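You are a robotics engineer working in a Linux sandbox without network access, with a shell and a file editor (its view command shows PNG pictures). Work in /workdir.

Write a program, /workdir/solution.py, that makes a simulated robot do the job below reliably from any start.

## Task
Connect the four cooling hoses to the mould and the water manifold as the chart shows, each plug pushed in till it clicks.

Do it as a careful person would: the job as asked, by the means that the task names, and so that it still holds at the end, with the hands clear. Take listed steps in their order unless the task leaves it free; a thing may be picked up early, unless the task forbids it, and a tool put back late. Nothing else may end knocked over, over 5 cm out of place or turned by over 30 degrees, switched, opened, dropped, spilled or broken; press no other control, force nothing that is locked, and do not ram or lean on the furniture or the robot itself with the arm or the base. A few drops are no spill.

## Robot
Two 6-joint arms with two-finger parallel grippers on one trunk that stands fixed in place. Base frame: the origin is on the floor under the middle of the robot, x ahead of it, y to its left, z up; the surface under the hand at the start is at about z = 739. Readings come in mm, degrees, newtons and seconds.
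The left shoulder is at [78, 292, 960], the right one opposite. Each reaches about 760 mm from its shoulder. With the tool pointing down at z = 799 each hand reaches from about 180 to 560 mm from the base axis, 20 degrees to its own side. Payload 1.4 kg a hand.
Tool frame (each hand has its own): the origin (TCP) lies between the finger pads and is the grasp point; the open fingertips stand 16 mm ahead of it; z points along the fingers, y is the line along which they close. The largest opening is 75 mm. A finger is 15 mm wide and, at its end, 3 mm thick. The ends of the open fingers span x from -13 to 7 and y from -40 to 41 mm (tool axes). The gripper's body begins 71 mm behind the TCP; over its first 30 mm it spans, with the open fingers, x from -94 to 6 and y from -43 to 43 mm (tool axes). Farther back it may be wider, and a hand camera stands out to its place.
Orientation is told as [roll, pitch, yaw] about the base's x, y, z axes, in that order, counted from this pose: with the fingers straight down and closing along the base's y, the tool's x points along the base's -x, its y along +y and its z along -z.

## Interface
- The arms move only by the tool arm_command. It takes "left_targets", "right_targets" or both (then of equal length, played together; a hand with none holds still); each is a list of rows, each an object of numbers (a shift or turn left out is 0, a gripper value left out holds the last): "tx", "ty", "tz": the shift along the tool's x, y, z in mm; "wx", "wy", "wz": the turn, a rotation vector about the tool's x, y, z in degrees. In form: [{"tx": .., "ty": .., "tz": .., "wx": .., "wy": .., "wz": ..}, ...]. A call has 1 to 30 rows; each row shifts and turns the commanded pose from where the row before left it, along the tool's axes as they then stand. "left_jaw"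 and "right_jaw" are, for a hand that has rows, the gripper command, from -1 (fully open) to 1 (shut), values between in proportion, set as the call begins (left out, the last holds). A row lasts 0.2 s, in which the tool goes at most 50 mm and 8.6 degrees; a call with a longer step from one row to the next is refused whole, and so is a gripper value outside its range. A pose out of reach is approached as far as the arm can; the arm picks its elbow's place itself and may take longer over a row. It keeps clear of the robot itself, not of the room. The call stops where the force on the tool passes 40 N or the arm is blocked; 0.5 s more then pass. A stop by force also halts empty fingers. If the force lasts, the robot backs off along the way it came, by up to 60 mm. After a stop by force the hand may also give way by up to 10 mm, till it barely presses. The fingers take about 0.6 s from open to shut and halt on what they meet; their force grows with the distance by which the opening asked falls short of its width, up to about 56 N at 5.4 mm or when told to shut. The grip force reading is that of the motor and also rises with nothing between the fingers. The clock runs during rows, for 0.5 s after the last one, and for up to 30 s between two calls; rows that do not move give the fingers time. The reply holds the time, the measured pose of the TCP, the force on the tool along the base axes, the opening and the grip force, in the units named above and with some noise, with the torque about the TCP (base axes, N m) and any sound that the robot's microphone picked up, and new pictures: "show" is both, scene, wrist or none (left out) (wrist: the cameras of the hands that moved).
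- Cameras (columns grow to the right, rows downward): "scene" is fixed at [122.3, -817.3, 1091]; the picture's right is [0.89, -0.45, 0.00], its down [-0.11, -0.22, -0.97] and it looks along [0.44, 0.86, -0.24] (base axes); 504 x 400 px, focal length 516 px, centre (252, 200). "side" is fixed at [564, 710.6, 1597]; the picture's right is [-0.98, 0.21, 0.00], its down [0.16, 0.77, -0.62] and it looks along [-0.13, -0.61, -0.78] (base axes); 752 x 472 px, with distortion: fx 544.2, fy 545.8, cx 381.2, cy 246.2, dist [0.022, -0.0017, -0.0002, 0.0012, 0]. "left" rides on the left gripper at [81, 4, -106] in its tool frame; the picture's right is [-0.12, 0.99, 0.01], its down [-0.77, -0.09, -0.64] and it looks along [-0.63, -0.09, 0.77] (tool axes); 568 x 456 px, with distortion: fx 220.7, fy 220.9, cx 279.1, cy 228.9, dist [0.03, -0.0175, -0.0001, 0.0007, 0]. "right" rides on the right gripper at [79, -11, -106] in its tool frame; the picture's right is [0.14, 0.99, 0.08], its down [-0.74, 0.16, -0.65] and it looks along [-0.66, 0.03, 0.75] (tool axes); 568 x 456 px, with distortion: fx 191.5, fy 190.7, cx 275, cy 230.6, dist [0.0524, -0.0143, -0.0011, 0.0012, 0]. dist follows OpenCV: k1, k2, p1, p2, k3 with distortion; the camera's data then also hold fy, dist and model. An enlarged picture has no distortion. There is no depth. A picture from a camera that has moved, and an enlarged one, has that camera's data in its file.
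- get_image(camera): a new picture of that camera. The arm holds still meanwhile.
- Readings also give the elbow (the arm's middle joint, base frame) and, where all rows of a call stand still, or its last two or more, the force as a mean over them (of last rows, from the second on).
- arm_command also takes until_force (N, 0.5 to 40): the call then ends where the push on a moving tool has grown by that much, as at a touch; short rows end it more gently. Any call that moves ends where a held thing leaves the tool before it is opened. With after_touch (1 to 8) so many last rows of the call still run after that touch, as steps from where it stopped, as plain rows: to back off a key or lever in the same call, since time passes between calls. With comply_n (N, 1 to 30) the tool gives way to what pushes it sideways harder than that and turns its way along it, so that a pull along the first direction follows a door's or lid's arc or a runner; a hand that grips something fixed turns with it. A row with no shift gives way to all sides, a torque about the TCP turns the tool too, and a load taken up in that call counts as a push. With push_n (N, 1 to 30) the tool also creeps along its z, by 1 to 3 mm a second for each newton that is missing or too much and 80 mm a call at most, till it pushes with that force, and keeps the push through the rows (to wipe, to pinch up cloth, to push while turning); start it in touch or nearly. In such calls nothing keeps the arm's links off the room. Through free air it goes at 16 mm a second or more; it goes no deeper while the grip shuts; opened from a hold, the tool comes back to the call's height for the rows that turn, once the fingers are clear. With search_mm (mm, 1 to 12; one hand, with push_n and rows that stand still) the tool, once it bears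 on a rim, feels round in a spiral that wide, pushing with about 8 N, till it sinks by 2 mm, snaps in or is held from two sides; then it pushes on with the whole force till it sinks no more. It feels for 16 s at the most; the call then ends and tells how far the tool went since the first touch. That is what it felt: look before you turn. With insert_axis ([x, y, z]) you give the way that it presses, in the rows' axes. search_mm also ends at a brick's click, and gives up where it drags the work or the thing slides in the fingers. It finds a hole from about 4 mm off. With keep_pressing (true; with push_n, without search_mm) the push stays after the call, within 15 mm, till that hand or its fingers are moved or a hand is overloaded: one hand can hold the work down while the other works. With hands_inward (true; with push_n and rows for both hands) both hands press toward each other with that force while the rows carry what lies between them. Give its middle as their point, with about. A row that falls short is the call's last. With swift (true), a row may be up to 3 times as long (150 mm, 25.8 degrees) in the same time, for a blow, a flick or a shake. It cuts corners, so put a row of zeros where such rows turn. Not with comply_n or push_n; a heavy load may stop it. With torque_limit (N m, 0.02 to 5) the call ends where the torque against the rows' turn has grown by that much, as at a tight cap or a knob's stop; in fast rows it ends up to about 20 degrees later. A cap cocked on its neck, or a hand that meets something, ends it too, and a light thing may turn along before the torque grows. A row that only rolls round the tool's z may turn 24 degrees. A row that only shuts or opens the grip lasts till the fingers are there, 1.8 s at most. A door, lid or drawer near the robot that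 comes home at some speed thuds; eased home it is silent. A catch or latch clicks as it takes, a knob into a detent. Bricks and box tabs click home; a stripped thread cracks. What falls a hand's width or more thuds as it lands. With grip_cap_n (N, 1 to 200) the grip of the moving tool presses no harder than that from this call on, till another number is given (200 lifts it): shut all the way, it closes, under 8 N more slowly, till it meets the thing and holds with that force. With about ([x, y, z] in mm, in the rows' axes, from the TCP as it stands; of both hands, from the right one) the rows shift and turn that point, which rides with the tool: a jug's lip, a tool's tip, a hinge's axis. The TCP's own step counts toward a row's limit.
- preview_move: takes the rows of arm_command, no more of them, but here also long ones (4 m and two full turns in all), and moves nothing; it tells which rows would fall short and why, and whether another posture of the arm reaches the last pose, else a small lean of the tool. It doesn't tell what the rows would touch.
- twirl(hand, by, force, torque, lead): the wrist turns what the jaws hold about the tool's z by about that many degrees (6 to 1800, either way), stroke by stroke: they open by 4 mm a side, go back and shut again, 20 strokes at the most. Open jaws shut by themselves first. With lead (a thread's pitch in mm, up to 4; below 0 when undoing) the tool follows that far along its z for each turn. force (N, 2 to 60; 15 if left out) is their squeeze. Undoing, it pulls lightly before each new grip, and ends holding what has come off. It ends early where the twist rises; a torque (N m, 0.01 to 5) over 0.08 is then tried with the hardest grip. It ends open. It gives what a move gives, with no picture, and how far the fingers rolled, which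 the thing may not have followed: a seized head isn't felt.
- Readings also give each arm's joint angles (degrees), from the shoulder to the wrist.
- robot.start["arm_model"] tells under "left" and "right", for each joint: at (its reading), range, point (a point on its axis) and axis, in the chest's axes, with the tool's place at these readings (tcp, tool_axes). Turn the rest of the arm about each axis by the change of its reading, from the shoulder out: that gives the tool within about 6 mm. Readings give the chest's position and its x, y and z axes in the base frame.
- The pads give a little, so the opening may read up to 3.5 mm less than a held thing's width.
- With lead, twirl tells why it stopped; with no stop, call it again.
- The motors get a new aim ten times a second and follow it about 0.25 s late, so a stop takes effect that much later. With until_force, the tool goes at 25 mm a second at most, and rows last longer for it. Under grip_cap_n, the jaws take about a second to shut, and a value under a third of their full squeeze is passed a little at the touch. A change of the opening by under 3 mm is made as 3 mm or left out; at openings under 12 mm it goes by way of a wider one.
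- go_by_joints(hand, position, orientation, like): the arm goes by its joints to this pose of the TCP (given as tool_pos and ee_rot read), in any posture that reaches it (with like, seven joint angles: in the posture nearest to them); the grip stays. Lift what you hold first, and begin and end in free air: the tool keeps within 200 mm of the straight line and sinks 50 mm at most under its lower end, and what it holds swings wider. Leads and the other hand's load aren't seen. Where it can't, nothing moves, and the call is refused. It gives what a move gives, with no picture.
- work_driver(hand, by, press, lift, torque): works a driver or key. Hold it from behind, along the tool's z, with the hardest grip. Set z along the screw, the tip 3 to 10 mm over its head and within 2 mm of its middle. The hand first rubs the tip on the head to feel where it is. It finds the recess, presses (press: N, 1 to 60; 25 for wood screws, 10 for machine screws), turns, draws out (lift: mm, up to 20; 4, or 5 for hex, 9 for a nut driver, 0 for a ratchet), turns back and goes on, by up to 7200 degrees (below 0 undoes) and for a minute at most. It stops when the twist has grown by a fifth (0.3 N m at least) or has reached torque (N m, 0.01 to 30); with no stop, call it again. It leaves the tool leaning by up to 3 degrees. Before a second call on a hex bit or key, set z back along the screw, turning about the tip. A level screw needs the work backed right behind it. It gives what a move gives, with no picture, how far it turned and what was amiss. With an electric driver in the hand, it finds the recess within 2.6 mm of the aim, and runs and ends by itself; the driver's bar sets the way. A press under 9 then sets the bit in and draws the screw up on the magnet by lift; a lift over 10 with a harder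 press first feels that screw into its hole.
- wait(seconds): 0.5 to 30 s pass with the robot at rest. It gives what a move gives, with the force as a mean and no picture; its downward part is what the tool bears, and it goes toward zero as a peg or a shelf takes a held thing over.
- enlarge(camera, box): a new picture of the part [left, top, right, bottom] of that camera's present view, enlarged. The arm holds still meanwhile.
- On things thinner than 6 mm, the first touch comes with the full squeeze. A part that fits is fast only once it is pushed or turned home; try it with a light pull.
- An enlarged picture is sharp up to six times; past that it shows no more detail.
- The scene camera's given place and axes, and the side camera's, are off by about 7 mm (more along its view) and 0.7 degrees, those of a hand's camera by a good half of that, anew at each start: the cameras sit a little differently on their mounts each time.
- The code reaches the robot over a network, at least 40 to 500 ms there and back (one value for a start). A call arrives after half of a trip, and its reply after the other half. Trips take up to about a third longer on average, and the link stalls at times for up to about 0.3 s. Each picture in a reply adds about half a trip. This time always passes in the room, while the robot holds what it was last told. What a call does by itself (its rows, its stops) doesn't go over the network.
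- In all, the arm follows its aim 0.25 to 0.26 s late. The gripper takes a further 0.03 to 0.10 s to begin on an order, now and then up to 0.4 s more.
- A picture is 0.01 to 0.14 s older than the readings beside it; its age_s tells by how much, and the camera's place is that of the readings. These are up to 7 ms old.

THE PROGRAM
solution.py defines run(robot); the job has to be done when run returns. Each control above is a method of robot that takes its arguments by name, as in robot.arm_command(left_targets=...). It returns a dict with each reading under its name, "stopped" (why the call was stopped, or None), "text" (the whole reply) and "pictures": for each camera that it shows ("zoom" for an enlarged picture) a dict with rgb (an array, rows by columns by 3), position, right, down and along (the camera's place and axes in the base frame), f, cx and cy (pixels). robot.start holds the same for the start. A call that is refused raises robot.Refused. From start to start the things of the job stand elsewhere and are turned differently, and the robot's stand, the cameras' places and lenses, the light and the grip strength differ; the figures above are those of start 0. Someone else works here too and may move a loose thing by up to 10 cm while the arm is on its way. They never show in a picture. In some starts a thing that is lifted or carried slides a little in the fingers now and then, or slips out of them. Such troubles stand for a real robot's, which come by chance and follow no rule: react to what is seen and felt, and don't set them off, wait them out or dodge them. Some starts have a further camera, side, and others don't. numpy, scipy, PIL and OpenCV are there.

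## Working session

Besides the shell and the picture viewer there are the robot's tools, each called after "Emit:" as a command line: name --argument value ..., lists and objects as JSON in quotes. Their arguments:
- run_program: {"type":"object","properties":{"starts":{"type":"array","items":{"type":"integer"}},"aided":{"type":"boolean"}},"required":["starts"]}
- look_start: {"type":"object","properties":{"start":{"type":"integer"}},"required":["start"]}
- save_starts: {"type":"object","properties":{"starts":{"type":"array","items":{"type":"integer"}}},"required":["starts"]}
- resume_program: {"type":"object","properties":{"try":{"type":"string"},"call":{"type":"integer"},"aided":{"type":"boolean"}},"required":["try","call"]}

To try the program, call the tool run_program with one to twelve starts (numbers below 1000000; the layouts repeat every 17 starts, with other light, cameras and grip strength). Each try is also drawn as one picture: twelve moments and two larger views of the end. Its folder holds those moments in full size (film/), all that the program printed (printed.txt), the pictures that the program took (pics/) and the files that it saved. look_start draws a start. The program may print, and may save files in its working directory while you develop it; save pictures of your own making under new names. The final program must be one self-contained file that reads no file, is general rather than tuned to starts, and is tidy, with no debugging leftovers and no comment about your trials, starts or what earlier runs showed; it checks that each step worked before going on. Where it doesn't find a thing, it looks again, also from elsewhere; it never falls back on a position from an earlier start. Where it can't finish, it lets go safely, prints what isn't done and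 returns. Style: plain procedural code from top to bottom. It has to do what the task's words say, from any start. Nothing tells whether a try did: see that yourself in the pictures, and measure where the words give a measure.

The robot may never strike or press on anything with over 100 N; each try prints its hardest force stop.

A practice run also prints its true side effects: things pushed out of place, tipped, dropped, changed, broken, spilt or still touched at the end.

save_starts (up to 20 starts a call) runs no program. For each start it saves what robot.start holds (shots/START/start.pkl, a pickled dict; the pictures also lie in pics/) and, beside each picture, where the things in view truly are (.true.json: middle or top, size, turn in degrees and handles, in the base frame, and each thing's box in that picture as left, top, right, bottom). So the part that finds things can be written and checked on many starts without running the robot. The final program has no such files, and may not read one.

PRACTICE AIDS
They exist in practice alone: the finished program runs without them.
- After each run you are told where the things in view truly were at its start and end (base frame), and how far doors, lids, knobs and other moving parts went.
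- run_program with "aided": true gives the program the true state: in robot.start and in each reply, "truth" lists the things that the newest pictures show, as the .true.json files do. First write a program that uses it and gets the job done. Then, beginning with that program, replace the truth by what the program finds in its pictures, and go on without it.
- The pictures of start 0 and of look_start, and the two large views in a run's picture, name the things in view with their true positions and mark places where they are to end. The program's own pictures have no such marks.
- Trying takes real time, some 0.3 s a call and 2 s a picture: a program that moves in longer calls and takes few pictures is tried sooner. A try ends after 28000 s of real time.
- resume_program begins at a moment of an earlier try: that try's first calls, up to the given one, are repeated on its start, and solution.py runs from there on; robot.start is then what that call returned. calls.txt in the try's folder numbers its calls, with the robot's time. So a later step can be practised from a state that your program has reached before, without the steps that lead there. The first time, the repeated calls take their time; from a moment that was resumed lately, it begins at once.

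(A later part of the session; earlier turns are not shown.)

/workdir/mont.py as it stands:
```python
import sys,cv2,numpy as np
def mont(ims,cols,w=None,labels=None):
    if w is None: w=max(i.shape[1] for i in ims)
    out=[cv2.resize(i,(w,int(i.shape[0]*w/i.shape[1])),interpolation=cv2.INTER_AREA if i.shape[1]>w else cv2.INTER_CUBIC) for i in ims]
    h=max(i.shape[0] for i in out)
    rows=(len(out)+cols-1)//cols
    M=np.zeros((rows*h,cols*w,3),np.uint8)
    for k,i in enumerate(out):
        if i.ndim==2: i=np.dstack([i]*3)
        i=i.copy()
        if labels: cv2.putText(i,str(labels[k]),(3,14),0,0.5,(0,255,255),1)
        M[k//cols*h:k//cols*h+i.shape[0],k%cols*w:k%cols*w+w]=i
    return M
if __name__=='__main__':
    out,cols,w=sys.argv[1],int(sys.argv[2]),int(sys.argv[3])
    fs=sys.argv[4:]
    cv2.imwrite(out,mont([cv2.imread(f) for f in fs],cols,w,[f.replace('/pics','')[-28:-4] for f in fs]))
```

View /workdir/runs/002_start0/film.png

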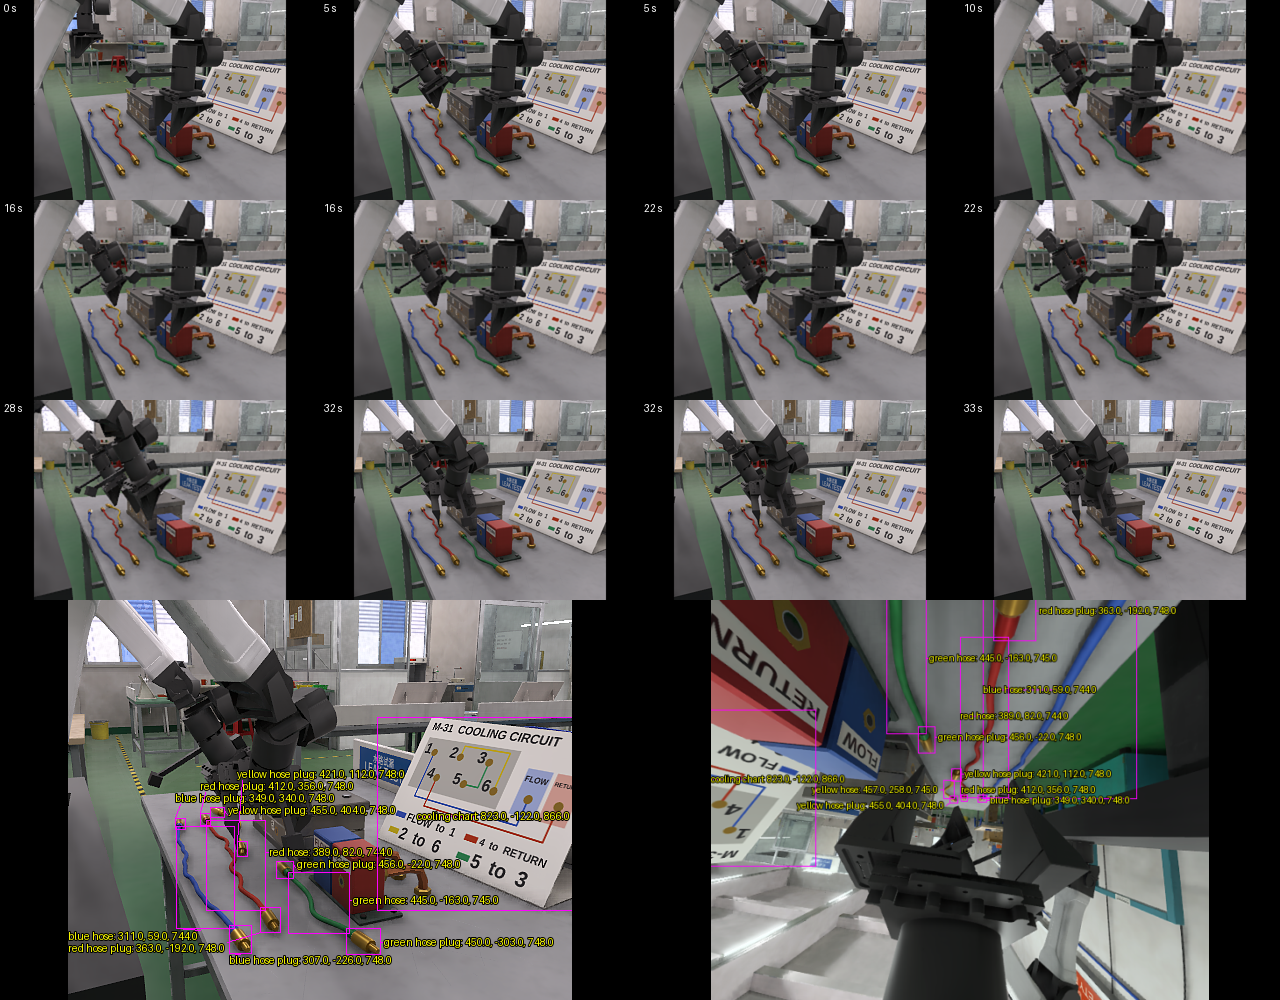

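```bash
cd /workdir; cat > m2.py <<'E'
import sys,cv2,json
from mont import mont
out,cols,w=sys.argv[1],int(sys.argv[2]),int(sys.argv[3])
fs=sys.argv[4:]
ims=[]
for f in fs:
    i=cv2.imread(f)
    try:
        if json.load(open(f[:-3]+'json'))['down'][2]>0: i=i[::-1,::-1]
    except Exception: pass
    ims.append(i)
cv2.imwrite(out,mont(ims,cols,w,[f.replace('/pics','')[-24:-4] for f in fs]))
E
P=runs/002_start0/pics; python3 m2.py view/a.png 3 568 $P/{001_left,004_zoom,005_left,006_zoom,007_zoom,009_left,010_zoom,038_right,041_zoom}.png
```

```text
(no output)
```

View /workdir/view/a.png

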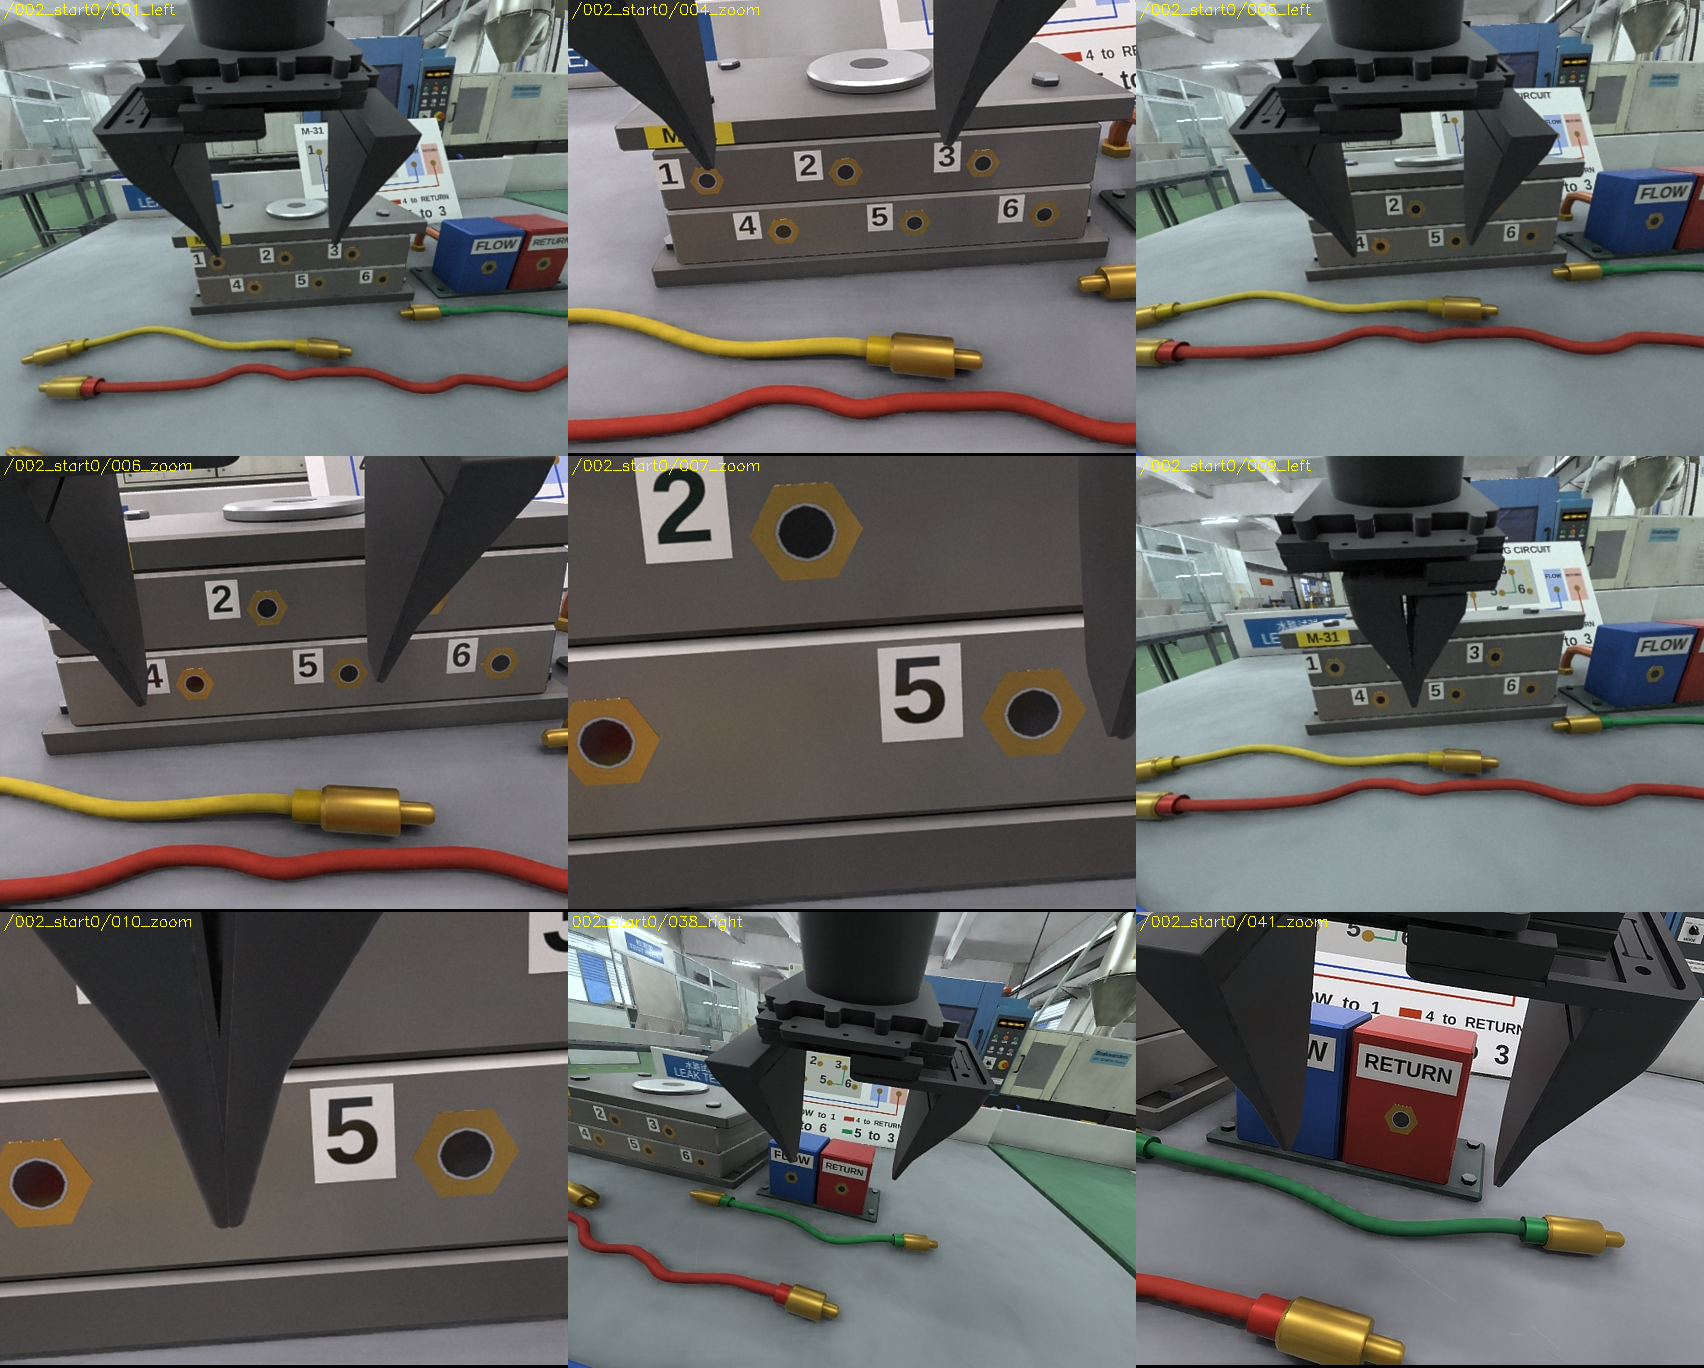

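```bash
cd /workdir; python3 m2.py view/a.png 4 500 shots/{1,2,3,4,5,7,8,9,10,12,13,15}/pics/000_left.png
```

```text
(no output)
```

View /workdir/view/a.png

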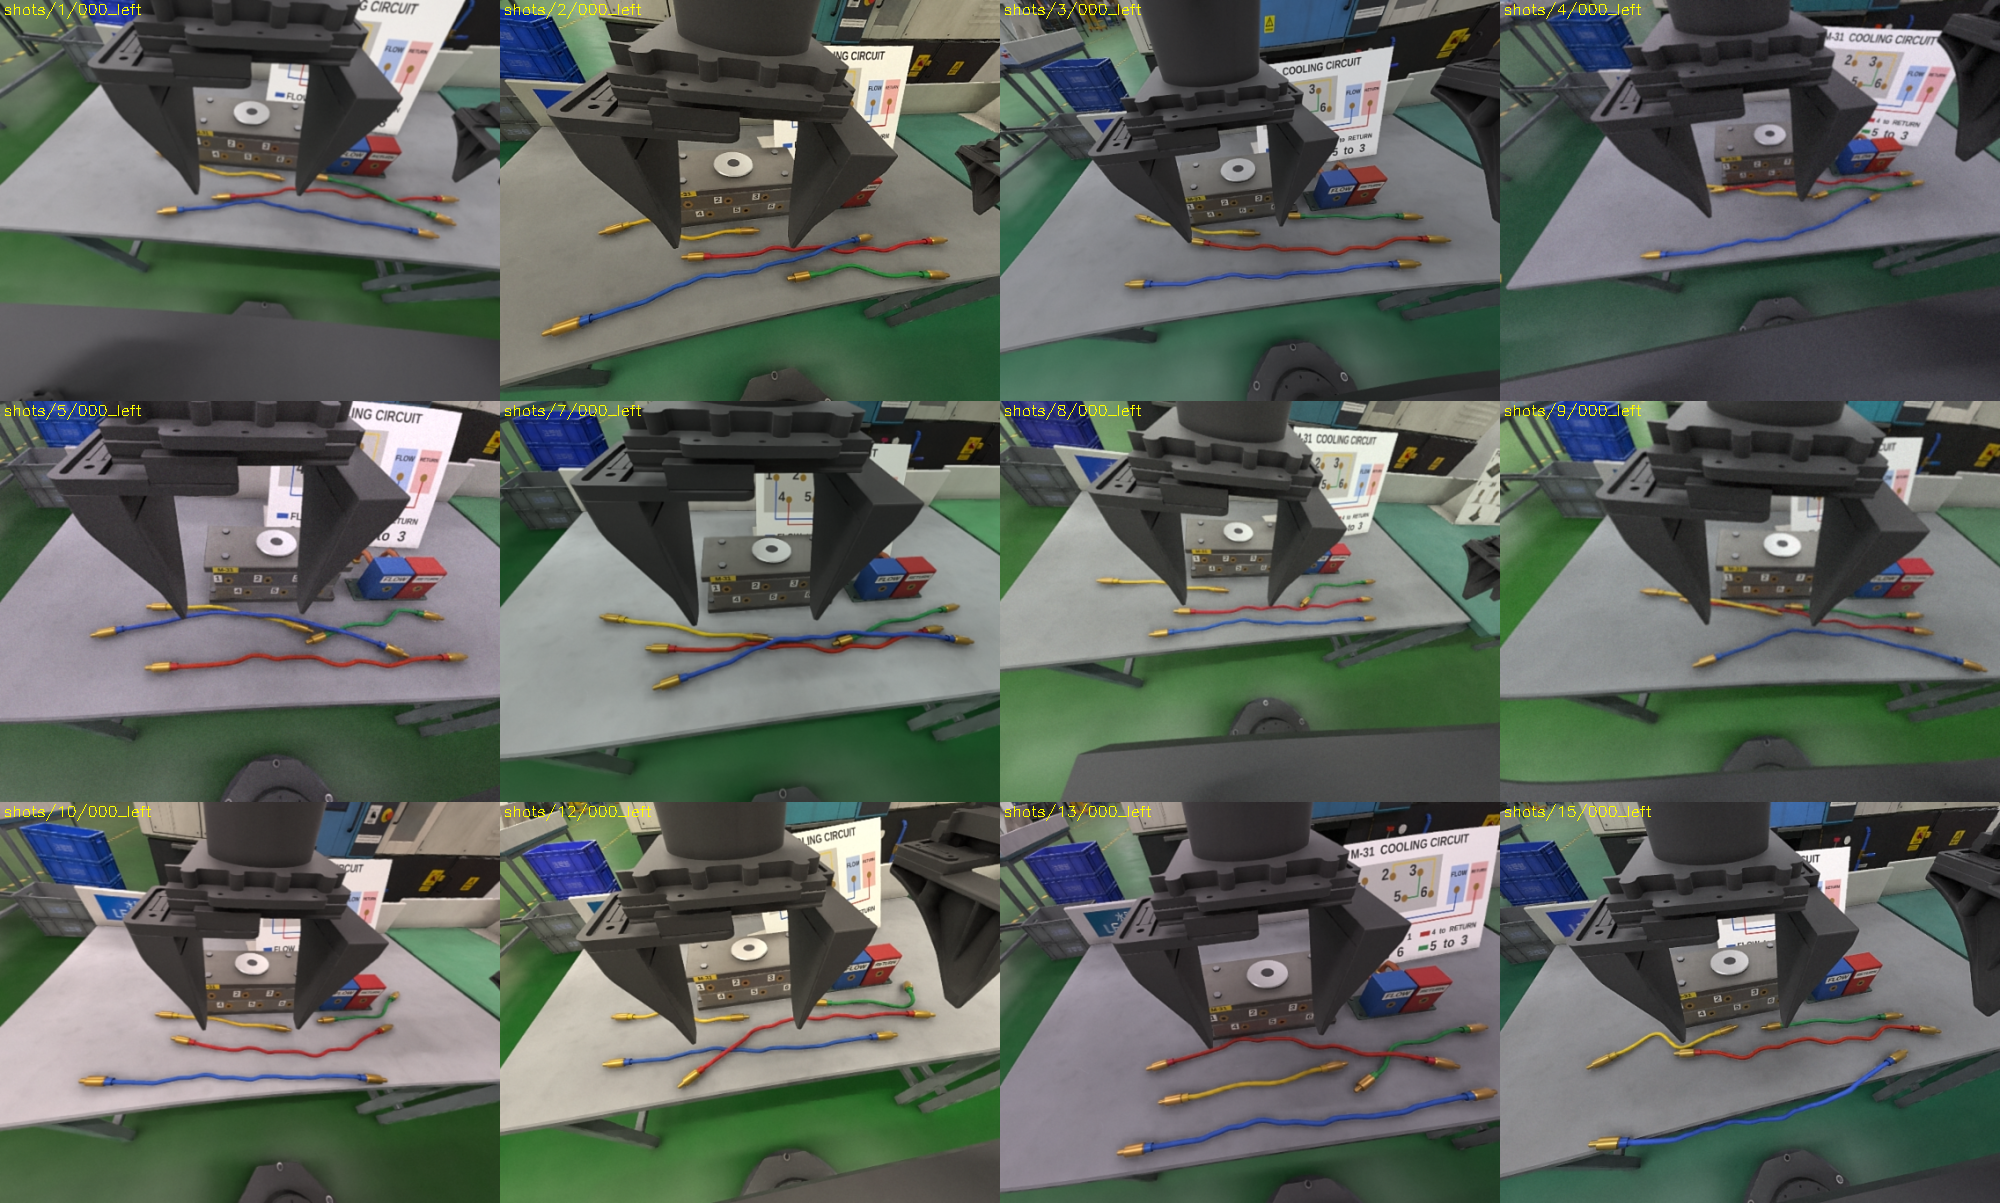

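```bash
cd /workdir; cat > t1.py <<'E'
import pickle,numpy as np
from scipy.spatial.transform import Rotation as Rot
from scipy.optimize import least_squares
np.set_printoptions(precision=2,suppress=True,linewidth=200)
R0=np.diag([-1.,1,-1])
def rpy(r): return Rot.from_euler('xyz',r,degrees=True).as_matrix()@R0
def rv(w): return Rot.from_rotvec(w,degrees=True).as_matrix()
L=pickle.load(open('runs/002_start0/log.pkl','rb'))+[pickle.load(open(f'shots/{i}/start.pkl','rb')) for i in range(20)]
def fk(h,q,P):
    s=1 if h=='right' else -1
    q=np.array([q[0]*s,q[1],q[3],q[4],(q[5]-90)*s,q[6]*s])
    R=rv([0,0,q[0]]); p=np.array([60,-300*s,960.])+R@[20,0,0]
    R=R@rv([0,q[1],0]); p=p+R@[0,0,P[0]]
    R=R@rv([0,q[2],0]); p=p+R@[P[1],0,P[2]]
    R=R@rv([0,q[3],0]); p=p+R@[P[6],0,P[3]]
    R=R@rv([q[4],0,0])@rv([0,0,q[5]]); p=p+R@[P[4],P[7],P[5]]
    return p,R
def res(P):
    r=[]
    for o in L:
        if 'time_s' not in o: continue
        for h in('left','right'):
            p,R=fk(h,o[h+'_joint angles'],P)
            r.append([*(p-o[h+'_tool_pos']),*Rot.from_matrix(R.T@rpy(o[h+'_ee_rot'])).as_rotvec(degrees=True)])
    return np.array(r)
s=least_squares(lambda P:res(P).ravel(),[264,-60,245,74,44,166.4,0,0]);print(s.x,res(s.x).std(0),abs(res(s.x)).max(0))
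for o in L[-20:]:
    for h in ('left','right'):
        c=o['pictures'][h];R=rpy(o[h+'_ee_rot'])
        print(h,R.T@(c['position']-o[h+'_tool_pos']),R.T@c['along'],R.T@c['right'],c['f'],c['dist'][:2],end=' | ')
    print()
E
python3 t1.py
```

```text
[264.75 -59.54 245.16  74.6   43.86 166.03   0.3   -0.03] [0.19 0.21 0.19 0.03 0.04 0.05] [0.5  0.57 0.58 0.14 0.12 0.1 ]
left [  81.95    3.97 -106.99] [-0.63 -0.09  0.77] [-0.12  0.99  0.01] 220.7 [ 0.03 -0.02] | right [  79.99  -11.97 -107.38] [-0.66  0.03  0.75] [0.14 0.99 0.08] 191.5 [ 0.05 -0.01] | 
left [  82.95    6.17 -103.96] [-0.55 -0.05  0.83] [-0.01  1.    0.05] 211.5 [0.02 0.  ] | right [  81.78  -12.07 -106.64] [-0.64  0.1   0.76] [ 0.06  0.99 -0.08] 197.5 [ 0.08 -0.02] | 
left [  80.07    4.01 -104.38] [-0.66 -0.11  0.74] [-0.06  0.99  0.1 ] 223.2 [0.05 0.  ] | right [  85.86   -2.85 -104.32] [-0.63  0.05  0.78] [0.1  1.   0.02] 227.5 [ 0.03 -0.01] | 
left [  89.3     3.06 -109.26] [-0.67 -0.08  0.74] [-0.17  0.98 -0.05] 200.5 [0.02 0.01] | right [  84.22   -3.33 -104.04] [-0.67  0.02  0.74] [0.11 0.99 0.08] 230.4 [ 0.07 -0.03] | 
left [  82.28    9.19 -104.25] [-0.58 -0.1   0.81] [-0.2   0.98 -0.02] 188.6 [ 0.02 -0.  ] | right [  86.86   -2.96 -106.15] [-0.55  0.09  0.83] [ 0.06  1.   -0.07] 163.1 [ 0.08 -0.01] | 
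left [  81.15    5.31 -105.34] [-0.6  -0.06  0.79] [-0.07  1.    0.03] 237.4 [ 0.07 -0.03] | right [  83.21   -2.79 -108.99] [-0.54  0.06  0.84] [ 0.08  1.   -0.02] 223.6 [ 0.03 -0.02] | 
left [  84.64    8.78 -106.19] [-0.65 -0.    0.76] [-0.01  1.   -0.  ] 249.5 [ 0.05 -0.03] | right [  82.09  -10.52 -108.91] [-0.66 -0.    0.75] [0.03 1.   0.03] 223.2 [ 0.05 -0.02] | 
left [  81.61    8.48 -104.43] [-0.66 -0.07  0.75] [-0.07  1.    0.03] 240.3 [ 0.05 -0.02] | right [  82.72  -12.4  -108.19] [-0.61  0.07  0.79] [ 0.04  1.   -0.06] 232.1 [ 0.04 -0.01] | 
left [  88.19    6.34 -108.09] [-0.57 -0.11  0.82] [-0.05  0.99  0.1 ] 182.5 [ 0.04 -0.01] | right [  86.58   -3.31 -106.23] [-0.64  0.09  0.77] [ 0.1   0.99 -0.03] 173.9 [ 0.06 -0.  ] | 
left [  77.93    9.25 -105.42] [-0.59 -0.05  0.81] [-0.02  1.    0.05] 213.7 [ 0.09 -0.03] | right [  86.09  -13.66 -109.78] [-0.67  0.02  0.74] [0.04 1.   0.01] 193.9 [ 0.05 -0.01] | 
left [  84.61   13.99 -104.7 ] [-0.66 -0.06  0.75] [-0.03  1.    0.05] 197.1 [ 0.08 -0.01] | right [  82.42  -12.72 -108.13] [-0.56  0.02  0.83] [0.05 1.   0.  ] 191.1 [ 0.08 -0.02] | 
left [  84.62   13.94 -109.68] [-0.63 -0.01  0.78] [-0.14  0.98 -0.1 ] 250.8 [ 0.05 -0.03] | right [  82.6    -9.58 -105.28] [-0.64 -0.    0.77] [0.13 0.99 0.11] 176.9 [0.06 0.  ] | 
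left [  86.54    1.85 -105.5 ] [-0.65 -0.08  0.76] [-0.15  0.99 -0.03] 223.4 [ 0.04 -0.01] | right [  84.83  -11.4  -107.1 ] [-0.57  0.09  0.81] [ 0.13  0.99 -0.03] 186.7 [ 0.04 -0.  ] | 
left [  88.13    8.53 -109.08] [-0.67 -0.01  0.74] [-0.1   0.99 -0.08] 237.5 [ 0.03 -0.01] | right [  85.92  -14.05 -109.2 ] [-0.6   0.02  0.8 ] [0.14 0.99 0.09] 220.2 [0.04 0.02] | 
left [  82.21    6.82 -105.58] [-0.62 -0.05  0.79] [-0.05  1.    0.03] 188.8 [0.01 0.01] | right [  83.32   -7.6  -107.94] [-0.56  0.01  0.83] [0.13 0.99 0.08] 215.3 [ 0.02 -0.01] | 
left [  84.11    6.63 -107.28] [-0.63 -0.08  0.77] [-0.15  0.99 -0.03] 222.0 [ 0.04 -0.01] | right [  86.4   -13.73 -108.07] [-0.64  0.03  0.77] [0.08 1.   0.03] 219.4 [ 0.01 -0.01] | 
left [  83.11    4.48 -109.53] [-0.56 -0.09  0.82] [-0.2   0.98 -0.03] 218.0 [ 0.08 -0.02] | right [  82.81   -6.1  -106.45] [-0.59  0.08  0.8 ] [ 0.04  1.   -0.07] 213.9 [ 0.09 -0.03] | 
left [  77.77    8.83 -105.46] [-0.54 -0.1   0.84] [-0.19  0.98 -0.  ] 192.4 [ 0.08 -0.02] | right [  82.58  -12.19 -104.46] [-0.54  0.1   0.83] [ 0.13  0.99 -0.03] 220.2 [ 0.08 -0.01] | 
left [  85.3     7.93 -103.91] [-0.6  -0.08  0.79] [-0.06  1.    0.05] 183.8 [ 0.04 -0.01] | right [  87.22   -6.81 -105.92] [-0.57  0.1   0.82] [ 0.1   0.99 -0.05] 176.9 [ 0.08 -0.02] | 
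left [  88.8     4.49 -107.99] [-0.62 -0.03  0.78] [-0.12  0.99 -0.06] 204.3 [ 0.09 -0.01] | right [  82.23   -8.82 -106.6 ] [-0.58 -0.01  0.82] [0.09 0.99 0.08] 226.5 [ 0.05 -0.02] | 
```

```bash
cd /workdir; df -h . | tail -1; cat > lib.py <<'E'
import numpy as np, pickle, os, time, sys, cv2
from scipy.spatial.transform import Rotation as Rot
from scipy.optimize import least_squares
np.set_printoptions(precision=2,suppress=True,linewidth=200)
R0=np.diag([-1.,1,-1])
def rpy(r): return Rot.from_euler('xyz',r,degrees=True).as_matrix()@R0
def torpy(R): return Rot.from_matrix(R@R0).as_euler('xyz',degrees=True)
def rv(w): return cv2.Rodrigues(np.radians(np.array(w,float)))[0]
def lg(R): return Rot.from_matrix(R).as_rotvec(degrees=True)
SG={'right':1,'left':-1}
def joints(o,h):
    q=o[h+'_joint angles'];s=SG[h]
    return np.array([q[0]*s,q[1],q[3],q[4],(q[5]-90)*s,q[6]*s])
def chain(h,q):
    R=rv([0,0,q[0]]); P=[np.array([60,-300*SG[h],960.])]; A=[R[:,2],R[:,1],R[:,1],R[:,1]]
    P.append(P[-1]+R@[20,0,0])
    R=R@rv([0,q[1],0]); P.append(P[-1]+R@[0,0,264.4])
    R=R@rv([0,q[2],0]); P.append(P[-1]+R@[-59.9,0,245.1])
    R=R@rv([0,q[3],0]); P.append(P[-1]+R@[0,0,74.3]); P.append(P[-1]); A.append(R[:,0])
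    R=R@rv([q[4],0,0])@rv([0,0,q[5]]); A.append(R[:,2]); P.append(P[-1]+R@[43.9,0,166.2])
    return np.array(P),np.array(A),R
def fk(h,q):
    P,A,R=chain(h,q); return P[-1],R
def jac(h,q):
    P,A,R=chain(h,q)
    return np.vstack([np.cross(A,P[-1]-P[:6]).T,A.T])
LO=np.array([-148,-88,2,-88,-88,-118.]);HI=np.array([148,118,175,88,88,118.])
def ik(h,p,R):
    W=p-R@[43.9,0,166.2]-[60,-300*SG[h],960.]
    q0=np.degrees(np.arctan2(W[1],W[0]))
    M=rv([0,0,-q0])@R
    phi=np.degrees(np.arctan2(M[0,2],M[2,2]))%360
    q4=-np.degrees(np.arcsin(M[1,2])); q5=np.degrees(np.arctan2(M[1,0],M[1,1]))
    r=np.hypot(W[0],W[1])-20-74.3*np.sin(np.radians(phi)); z=W[2]-74.3*np.cos(np.radians(phi))
    a,b=264.4,np.hypot(59.9,245.1)
    c=(r*r+z*z-a*a-b*b)/(2*a*b)
    if abs(c)>1: return None
    e=np.arccos(c)
    q1=np.degrees(np.arctan2(r,z)-np.arctan2(b*np.sin(e),a+b*np.cos(e)))
    q2=np.degrees(e+np.arctan2(59.9,245.1))
    return np.array([q0,q1,q2,phi-q1-q2,q4,q5])
def ok(q,m=3): return q is not None and (q>LO+m).all() and (q<HI-m).all() and q[2]>30
def rows_of(p0,Ra,p,Rb,step=30,turn=7,n=1):
    w=lg(Ra.T@Rb)
    n=int(max(n,np.ceil(np.linalg.norm(p-p0)/step),np.ceil(np.linalg.norm(w)/turn)))
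    rows=[];R=Ra
    for i in range(n):
        t=R.T@(p-p0)/n
        rows.append(dict(zip(('tx','ty','tz','wx','wy','wz'),map(float,[*t,*(w/n)]))))
        R=R@rv(w/n)
    return rows
E
cat > solution.py <<'E'
import sys; sys.path.insert(0,'/workdir')
from lib import *
def run(robot):
    log=[]
    cmd={h:(np.array(robot.start[h+'_tool_pos']),rpy(robot.start[h+'_ee_rot'])) for h in('left','right')}
    def move(h,p,r,**k):
        Rb=rpy(r); p=np.array(p,float)
        o=robot.arm_command(**{h+'_targets':rows_of(*cmd[h],p,Rb)+[{}]*2},**k)
        cmd[h]=(p,Rb)
        print('move',h,p,r,'->',o[h+'_tool_pos']-p,np.array(o[h+'_ee_rot'])-r,o[h+'_contact_force'],o['stopped'],o['time_s'])
        o['hand']=h;o['cmd']=(p,Rb)
        return o
    rng=np.random.default_rng(1)
    move('left',[280,400,1020],[0,0,0],left_jaw=1)
    move('right',[280,-400,1020],[0,0,0],right_jaw=1)
    fixed=[]
    for c,pic in robot.start['pictures'].items():
        if c in('scene','side'):
            for y in (-250,0,250):
                d=np.array([480,y,780])-pic['position']; z=d@pic['along']
                u=pic['cx']+pic['f']*(d@pic['right'])/z; v=pic['cy']+pic['f']*(d@pic['down'])/z; r=pic['f']*220/z
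                H,W=pic['rgb'].shape[:2]
                fixed.append(robot.enlarge(camera=c,box=[int(max(0,u-r)),int(max(0,v-r*.8)),int(min(W,u+r)),int(min(H,v+r*.8))]))
    for h in('left','right'):
        n=0
        while n<24:
            p=np.array([rng.uniform(300,430),-SG[h]*rng.uniform(-80,380)+(60 if h=='right' else 0),rng.uniform(800,960)])
            yaw=np.degrees(np.arctan2((130 if h=='left' else 50)-p[1],560-p[0]))+rng.uniform(-30,30)
            r=np.array([rng.uniform(-10,10),rng.uniform(-40,-10),yaw])
            if p[2]<860 and p[0]>390: continue
            if not ok(ik(h,p,rpy(r)),6): continue
            n+=1
            o=move(h,p,r,show='wrist')
            o['zoom']=robot.enlarge(camera=h,box=[90,50,480,360])['pictures']['zoom']
            log.append(o)
        move(h,[280,-400*SG[h],1020],[0,0,0])
    pickle.dump((log,fixed,robot.start),open('log.pkl','wb'))
E
```

```text
/dev/vda        252G  1.5G   80G   2% /
```

Emit:
run_program --starts '[0,7,13]' --aided true

```text
start 0: the program ran to its end; ended at 148 s after 106 calls; force stops 0; side effects: none; picture: runs/003_start0/film.png
truly, at the start (base frame, mm): blue hose middle [311.0, 59.0, 744.0]; blue hose plug middle [349.0, 340.0, 748.0], turned -16.0 degrees; blue hose plug middle [307.0, -226.0, 748.0], turned -180.0 degrees; red hose middle [389.0, 82.0, 744.0]; red hose plug middle [412.0, 356.0, 748.0], turned -4.0 degrees; red hose plug middle [363.0, -192.0, 748.0], turned 167.0 degrees; yellow hose middle [457.0, 258.0, 745.0]; yellow hose plug middle [455.0, 404.0, 748.0], turned -164.0 degrees; yellow hose plug middle [421.0, 112.0, 748.0], turned -14.0 degrees; green hose middle [445.0, -163.0, 745.0]; green hose plug middle [456.0, -22.0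, 748.0], turned 177.0 degrees; green hose plug middle [450.0, -303.0, 748.0], turned 7.0 degrees
truly, at the end (base frame, mm): blue hose middle [311.0, 59.0, 744.0]; blue hose plug middle [349.0, 340.0, 748.0], turned -16.0 degrees; blue hose plug middle [307.0, -226.0, 748.0], turned -180.0 degrees; red hose middle [389.0, 82.0, 744.0]; red hose plug middle [412.0, 356.0, 748.0], turned -4.0 degrees; red hose plug middle [363.0, -192.0, 748.0], turned 167.0 degrees; yellow hose middle [457.0, 258.0, 745.0]; yellow hose plug middle [455.0, 404.0, 748.0], turned -164.0 degrees; yellow hose plug middle [421.0, 112.0, 748.0], turned -14.0 degrees; green hose middle [445.0, -163.0, 745.0]; green hose plug middle [456.0, -22.0, 748.0], turned 177.0 degrees; green hose plug middle [450.0, -303.0, 748.0], turned 7.0 degrees
  0.51] [-0.06 -0.14 -0.11] [-1.9, -0.1, 0.0] None 96.5
move right [ 309.78 -302.92  886.4 ] [  0.58 -21.65  71.1 ] -> [ 1.02  0.52 -1.1 ] [ 0.32 -0.25 -0.2 ] [0.7, 0.9, 0.0] None 98.6
move right [304.41  54.07 907.95] [ -6.83 -11.44   3.32] -> [0.89 0.23 0.15] [ 0.13 -0.16 -0.02] [-0.5, -0.2, -0.1] None 102.2
move right [320.07 -94.74 823.04] [ -4.47 -35.98  44.14] -> [ 2.73  0.14 -1.54] [-0.23  0.18 -0.04] [0.7, 0.9, -0.2] None 104.7
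move right [305.98  59.58 830.69] [ -0.98 -11.28   0.06] -> [-1.38 -0.98  1.61] [-0.02 -0.02  0.14] [-1.4, -1.6, -0.3] None 107.5
move right [ 424.04 -226.41  907.45] [  8.78 -39.32  84.51] -> [-1.24  0.61  0.95] [ 0.22  0.02 -0.11] [-2.1, 0.1, 0.3] None 111.4
move right [315.35 -25.72 814.97] [ -4.79 -32.07  23.17] -> [-0.75 -0.78 -0.07] [ 0.39 -0.03  0.13] [-1.8, -1.1, -0.1] None 114.8
move right [337.48  95.05 918.55] [  2.13 -38.98  -2.41] -> [-0.48 -2.45 -0.85] [-0.03  0.08  0.11] [-0.5, -2.0, -0.4] None 117.1
move right [ 355.83 -175.19  825.02] [ -9.6  -37.54  40.94] -> [-0.43 -1.21 -2.52] [-0.1   0.24 -0.04] [0.0, 0.9, -1.2] None 120.3
move right [328.14 -50.74 874.12] [ -3.67 -39.36  46.56] -> [-0.44 -0.86  0.48] [ 0.17 -0.44  0.14] [-0.9, -1.1, -0.2] None 122.4
move right [317.18 -37.9  854.27] [ -1.62 -37.54  42.37] -> [-1.28 -1.5   0.73] [-0.08  0.14  0.43] [0.0, -0.1, 1.1] None 123.8
move right [ 382.13 -143.54  805.13] [  5.74 -12.54  65.86] -> [-1.43  0.04  1.67] [-0.04 -0.26 -0.06] [-0.1, -0.6, 0.7] None 126.1
move right [ 387.14 -178.72  826.2 ] [ -8.69 -11.07  24.35] -> [-1.54 -0.78 -2.4 ] [ 0.19  0.07 -0.05] [1.6, 0.4, 0.4] None 128.7
move right [ 383.94 -295.58  855.9 ] [ -8.69 -35.01  78.32] -> [ 0.46 -0.02 -0.7 ] [ 0.09 -0.09 -0.12] [-0.1, 0.4, 0.1] None 131.6
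move right [ 336.03 -113.15  889.19] [ -1.51 -22.73  36.01] -> [ 0.57  0.35 -1.49] [-0.09 -0.37  0.09] [-1.4, -1.2, -0.2] None 134.2
move right [425.67 -70.72 934.  ] [ -2.29 -23.19  15.3 ] -> [ 1.13 -1.18  1.  ] [ 0.29 -0.11  0.1 ] [-1.3, -1.0, -0.4] None 136.2
move right [380.64  24.99 863.89] [  2.98 -22.45  34.76] -> [ 0.06 -3.79 -0.39] [ 0.02  0.25 -0.26] [-0.7, -1.8, 0.1] None 138.3
move right [308.49 116.   833.82] [  9.67 -39.92 -36.43] -> [-0.49 -1.5   1.28] [0.13 0.12 0.13] [-0.4, -0.9, 0.0] None 141.4
move right [ 335.33 -125.12  928.87] [ -4.34 -15.27  23.97] -> [-0.83 -0.38 -2.87] [-0.26  0.17 -0.17] [-0.2, -0.2, 0.0] None 144.5
move right [ 280. -400. 1020.] [0, 0, 0] -> [-1.4 -0.7  0. ] [-0.2 -0.4  0.2] [-1.4, 1.0, -0.4] None 147.7

start 7: the program ran to its end; ended at 162 s after 106 calls; force stops 0; side effects: none; picture: runs/003_start7/film.png
truly, at the start (base frame, mm): blue hose middle [419.0, -2.0, 759.0]; blue hose plug middle [354.0, 271.0, 755.0], turned 18.0 degrees; blue hose plug middle [423.0, -282.0, 756.0], turned 180.0 degrees; red hose middle [418.0, 30.0, 751.0]; red hose plug middle [416.0, 303.0, 755.0], turned 0.0 degrees; red hose plug middle [448.0, -240.0, 755.0], turned 17.0 degrees; yellow hose middle [459.0, 266.0, 752.0]; yellow hose plug middle [486.0, 414.0, 755.0], turned 169.0 degrees; yellow hose plug middle [433.0, 118.0, 755.0], turned -9.0 degrees; green hose middle [470.0, -181.0, 754.0]; green hose plug middle [425.0, -48.0, 755.0], turned 18.0 degrees; green hose plug middle [505.0, -317.0, 755.0], turned -165.0 degrees
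truly, at the end (base frame, mm): blue hose middle [419.0, -2.0, 759.0]; blue hose plug middle [354.0, 271.0, 755.0], turned 18.0 degrees; blue hose plug middle [423.0, -282.0, 756.0], turned 180.0 degrees; red hose middle [418.0, 30.0, 751.0]; red hose plug middle [416.0, 303.0, 755.0], turned 0.0 degrees; red hose plug middle [448.0, -240.0, 755.0], turned 17.0 degrees; yellow hose middle [459.0, 266.0, 752.0]; yellow hose plug middle [486.0, 414.0, 755.0], turned 169.0 degrees; yellow hose plug middle [433.0, 118.0, 755.0], turned -9.0 degrees; green hose middle [470.0, -181.0, 754.0]; green hose plug middle [425.0, -48.0, 755.0], turned 18.0 degrees; green hose plug middle [505.0, -317.0, 755.0], turned -165.0 degrees
 -0.81 -1.29] [-0.26 -0.04 -0.21] [-1.3, -0.4, -0.4] None 105.6
move right [ 309.78 -302.92  886.4 ] [  0.58 -21.65  71.1 ] -> [ 3.62  1.02 -1.3 ] [ 0.12 -0.25 -0.1 ] [0.4, 0.5, 0.7] None 108.0
move right [304.41  54.07 907.95] [ -6.83 -11.44   3.32] -> [0.29 1.63 1.85] [ 0.43  0.04 -0.02] [-0.8, -1.3, 0.2] None 111.8
move right [320.07 -94.74 823.04] [ -4.47 -35.98  44.14] -> [ 1.63  0.24 -0.54] [-0.43  0.28  0.06] [0.1, 0.7, 0.1] None 114.6
move right [305.98  59.58 830.69] [ -0.98 -11.28   0.06] -> [ 0.82 -1.88 -0.39] [ 0.18 -0.32  0.14] [-0.6, -1.6, 0.6] None 117.6
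move right [ 424.04 -226.41  907.45] [  8.78 -39.32  84.51] -> [-1.04 -0.69 -2.35] [ 0.22  0.22 -0.31] [-1.6, -0.2, 0.1] None 121.8
move right [315.35 -25.72 814.97] [ -4.79 -32.07  23.17] -> [ 0.25 -1.18 -0.67] [ 0.19 -0.03  0.23] [-0.8, -1.3, 0.4] None 125.5
move right [337.48  95.05 918.55] [  2.13 -38.98  -2.41] -> [-0.08 -1.75 -1.65] [0.17 0.38 0.21] [-0.8, -1.2, -0.7] None 128.1
move right [ 355.83 -175.19  825.02] [ -9.6  -37.54  40.94] -> [-1.53  0.09 -0.62] [-0.3   0.14 -0.04] [1.0, 0.5, 0.0] None 131.4
move right [328.14 -50.74 874.12] [ -3.67 -39.36  46.56] -> [2.36 0.34 0.28] [ 0.27 -0.14 -0.16] [-0.5, -1.0, -1.0] None 133.9
move right [317.18 -37.9  854.27] [ -1.62 -37.54  42.37] -> [ 1.12 -0.2   0.23] [ 0.22 -0.16 -0.07] [0.1, -1.3, 0.5] None 135.5
move right [ 382.13 -143.54  805.13] [  5.74 -12.54  65.86] -> [-0.93 -0.26 -0.93] [-0.24 -0.36 -0.26] [-1.0, -0.4, -0.2] None 138.1
move right [ 387.14 -178.72  826.2 ] [ -8.69 -11.07  24.35] -> [-1.64 -0.18 -2.2 ] [0.09 0.17 0.05] [-0.4, 0.0, -0.9] None 140.9
move right [ 383.94 -295.58  855.9 ] [ -8.69 -35.01  78.32] -> [-0.34  0.08 -0.8 ] [-0.21  0.01 -0.32] [-0.4, 1.5, -0.4] None 144.1
move right [ 336.03 -113.15  889.19] [ -1.51 -22.73  36.01] -> [-2.03 -1.15 -1.39] [ 0.01 -0.17 -0.11] [-0.3, 0.1, 0.4] None 146.9
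move right [425.67 -70.72 934.  ] [ -2.29 -23.19  15.3 ] -> [-2.57 -0.88 -1.1 ] [ 0.09 -0.01  0.1 ] [-1.5, -0.9, -0.2] None 149.2
move right [380.64  24.99 863.89] [  2.98 -22.45  34.76] -> [-0.84 -2.09 -1.39] [ 0.02 -0.05 -0.46] [-1.1, -1.1, 0.0] None 151.6
move right [308.49 116.   833.82] [  9.67 -39.92 -36.43] -> [ 0.81 -0.4   0.78] [-0.17  0.12  0.43] [-0.3, -1.3, -0.6] None 155.0
move right [ 335.33 -125.12  928.87] [ -4.34 -15.27  23.97] -> [-0.33 -2.98 -3.27] [-0.46  0.27 -0.27] [0.6, 0.6, 0.0] None 158.2
move right [ 280. -400. 1020.] [0, 0, 0] -> [-2.8 -2.1 -0.3] [-0.1 -0.4  0. ] [-3.0, 1.8, -2.2] None 161.6

start 13: the program ran to its end; ended at 164 s after 106 calls; force stops 0; side effects: none; picture: runs/003_start13/film.png
truly, at the start (base frame, mm): blue hose middle [294.0, 70.0, 743.0]; blue hose plug middle [291.0, 353.0, 747.0], turned 3.0 degrees; blue hose plug middle [295.0, -213.0, 747.0], turned 5.0 degrees; red hose middle [428.0, 69.0, 745.0]; red hose plug middle [431.0, 335.0, 747.0], turned -172.0 degrees; red hose plug middle [354.0, -191.0, 748.0], turned -119.0 degrees; yellow hose middle [366.0, 150.0, 744.0]; yellow hose plug middle [359.0, 300.0, 747.0], turned 87.0 degrees; yellow hose plug middle [377.0, 0.0, 747.0], turned 16.0 degrees; green hose middle [395.0, -165.0, 744.0]; green hose plug middle [339.0, -41.0, 747.0], turned 26.0 degrees; green hose plug middle [413.0, -301.0, 747.0], turned -167.0 degrees
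truly, at the end (base frame, mm): blue hose middle [294.0, 70.0, 743.0]; blue hose plug middle [291.0, 353.0, 747.0], turned 3.0 degrees; blue hose plug middle [295.0, -213.0, 747.0], turned 5.0 degrees; red hose middle [428.0, 69.0, 745.0]; red hose plug middle [431.0, 335.0, 747.0], turned -172.0 degrees; red hose plug middle [354.0, -191.0, 748.0], turned -119.0 degrees; yellow hose middle [366.0, 150.0, 744.0]; yellow hose plug middle [359.0, 300.0, 747.0], turned 87.0 degrees; yellow hose plug middle [377.0, 0.0, 747.0], turned 16.0 degrees; green hose middle [395.0, -165.0, 744.0]; green hose plug middle [339.0, -41.0, 747.0], turned 26.0 degrees; green hose plug middle [413.0, -301.0, 747.0], turned -167.0 degrees
0.91 -0.89] [-0.16 -0.14  0.09] [-0.8, 0.0, -0.8] None 107.2
move right [ 309.78 -302.92  886.4 ] [  0.58 -21.65  71.1 ] -> [-0.18 -1.78 -0.5 ] [ 0.02 -0.05 -0.2 ] [1.4, 0.4, 0.2] None 109.6
move right [304.41  54.07 907.95] [ -6.83 -11.44   3.32] -> [-1.31 -0.97  1.65] [0.23 0.14 0.18] [-0.8, -1.7, -0.4] None 113.5
move right [320.07 -94.74 823.04] [ -4.47 -35.98  44.14] -> [-0.27  1.04 -0.54] [-0.33  0.18 -0.24] [1.0, 1.2, 0.1] None 116.3
move right [305.98  59.58 830.69] [ -0.98 -11.28   0.06] -> [ 1.62 -1.28 -1.09] [ 0.08 -0.22  0.04] [-1.4, -1.8, -0.1] None 119.3
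move right [ 424.04 -226.41  907.45] [  8.78 -39.32  84.51] -> [ 0.46 -1.09  0.05] [-0.08  0.22 -0.01] [-1.3, -0.5, 0.3] None 123.6
move right [315.35 -25.72 814.97] [ -4.79 -32.07  23.17] -> [-0.05 -1.28 -1.27] [ 0.09 -0.13  0.23] [-2.1, -4.8, 0.6] None 127.2
move right [337.48  95.05 918.55] [  2.13 -38.98  -2.41] -> [ 2.02 -0.95  0.45] [0.47 0.08 0.01] [-0.1, -2.4, -0.3] None 129.8
move right [ 355.83 -175.19  825.02] [ -9.6  -37.54  40.94] -> [ 1.67 -2.21 -2.42] [-0.1   0.04 -0.24] [1.5, -0.2, -1.3] None 133.3
move right [328.14 -50.74 874.12] [ -3.67 -39.36  46.56] -> [ 0.76 -1.26  0.38] [ 0.07 -0.44 -0.16] [-0.8, -1.1, -0.1] None 135.7
move right [317.18 -37.9  854.27] [ -1.62 -37.54  42.37] -> [-0.78 -1.8  -1.97] [0.12 0.24 0.13] [-0.2, -0.4, -0.1] None 137.4
move right [ 382.13 -143.54  805.13] [  5.74 -12.54  65.86] -> [-1.23  0.04  0.97] [-0.14 -0.16 -0.26] [-1.4, -0.2, 0.5] None 140.0
move right [ 387.14 -178.72  826.2 ] [ -8.69 -11.07  24.35] -> [-0.74 -0.18 -2.5 ] [0.19 0.17 0.15] [-0.9, -1.2, -0.1] None 142.9
move right [ 383.94 -295.58  855.9 ] [ -8.69 -35.01  78.32] -> [-1.04  0.48  0.3 ] [ 0.09  0.11 -0.42] [-0.4, 0.2, 0.2] None 146.1
move right [ 336.03 -113.15  889.19] [ -1.51 -22.73  36.01] -> [-1.33 -2.25  0.11] [-0.09 -0.17  0.29] [-0.6, -0.5, 0.1] None 148.9
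move right [425.67 -70.72 934.  ] [ -2.29 -23.19  15.3 ] -> [-0.87  0.32  1.2 ] [ 0.19 -0.21  0.1 ] [2.8, 2.1, 0.1] None 151.2
move right [380.64  24.99 863.89] [  2.98 -22.45  34.76] -> [ 1.86 -5.49 -0.59] [-0.18  0.35 -0.16] [-1.0, -1.2, 0.1] None 153.6
move right [308.49 116.   833.82] [  9.67 -39.92 -36.43] -> [ 1.61 -1.9   1.98] [ 0.43  0.02 -0.17] [-0.9, -1.0, 0.4] None 157.0
move right [ 335.33 -125.12  928.87] [ -4.34 -15.27  23.97] -> [ 0.87 -0.98 -1.57] [-0.06 -0.13 -0.27] [0.9, 0.5, 1.0] None 160.3
move right [ 280. -400. 1020.] [0, 0, 0] -> [ 0.3 -2.  -2.7] [ 0.  -0.4 -0.1] [-0.1, -0.1, -0.2] None 163.7
```

```bash
cd /workdir; cat >> lib.py <<'E'
def camR(c):
    U,_,V=np.linalg.svd(np.array([c['right'],c['down'],c['along']]).T); return U@V
def rays(c,uv):
    uv=np.array(uv,float).reshape(-1,2)
    K=np.array([[c['f'],0,c['cx']],[0,c.get('fy',c['f']),c['cy']],[0,0,1]])
    n=cv2.undistortPointsIter(uv[:,None],K,np.array(c.get('dist',np.zeros(5)),float),None,None,(3,30,1e-9))[:,0]
    return np.c_[n,np.ones(len(n))]
E
cat > t2.py <<'E'
from lib import *
from mont import mont
def find_ports(rgb):
    f=cv2.GaussianBlur(rgb.astype(np.float32),(0,0),0.7)
    r,g,b=f[...,0],f[...,1],f[...,2]
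    y=(0.5*(r+g)-b)/(0.5*(r+g)+b+40)
    m=((y>0.17)&(g>0.55*r)&(g<1.05*r)).astype(np.uint8)
    cs,hi=cv2.findContours(m,cv2.RETR_CCOMP,cv2.CHAIN_APPROX_NONE)
    out=[]
    for i,c in enumerate(cs):
        if hi[0][i][3]<0 or len(c)<8: continue
        o=cs[hi[0][i][3]]
        M,N=cv2.moments(c),cv2.moments(o)
        if M['m00']<6 or not 1.5<N['m00']/M['m00']<5: continue
        a=np.array([M['m10'],M['m01']])/M['m00'];bb=np.array([N['m10'],N['m01']])/N['m00']
        if np.linalg.norm(a-bb)>0.12*np.sqrt(N['m00']): continue
        out.append([*((a+bb)/2),np.sqrt(N['m00'])])
    return np.array(out).reshape(-1,3)
if __name__=='__main__':
    log,fixed,st=pickle.load(open('runs/003_start7/log.pkl','rb'))
    ims=[]
    for c in [o['zoom'] for o in log[::5]]+[o['pictures']['zoom'] for o in fixed[1::3]]:
        im=c['rgb'][...,::-1].copy()
        for u,v,s in find_ports(c['rgb']): cv2.circle(im,(int(u),int(v)),int(s),(0,255,0),1)
        ims.append(im[::-1,::-1] if c['down'][2]>0 else im)
    cv2.imwrite('view/a.png',mont(ims,4,480))
E
python3 t2.py
```

```text
(no output)
```

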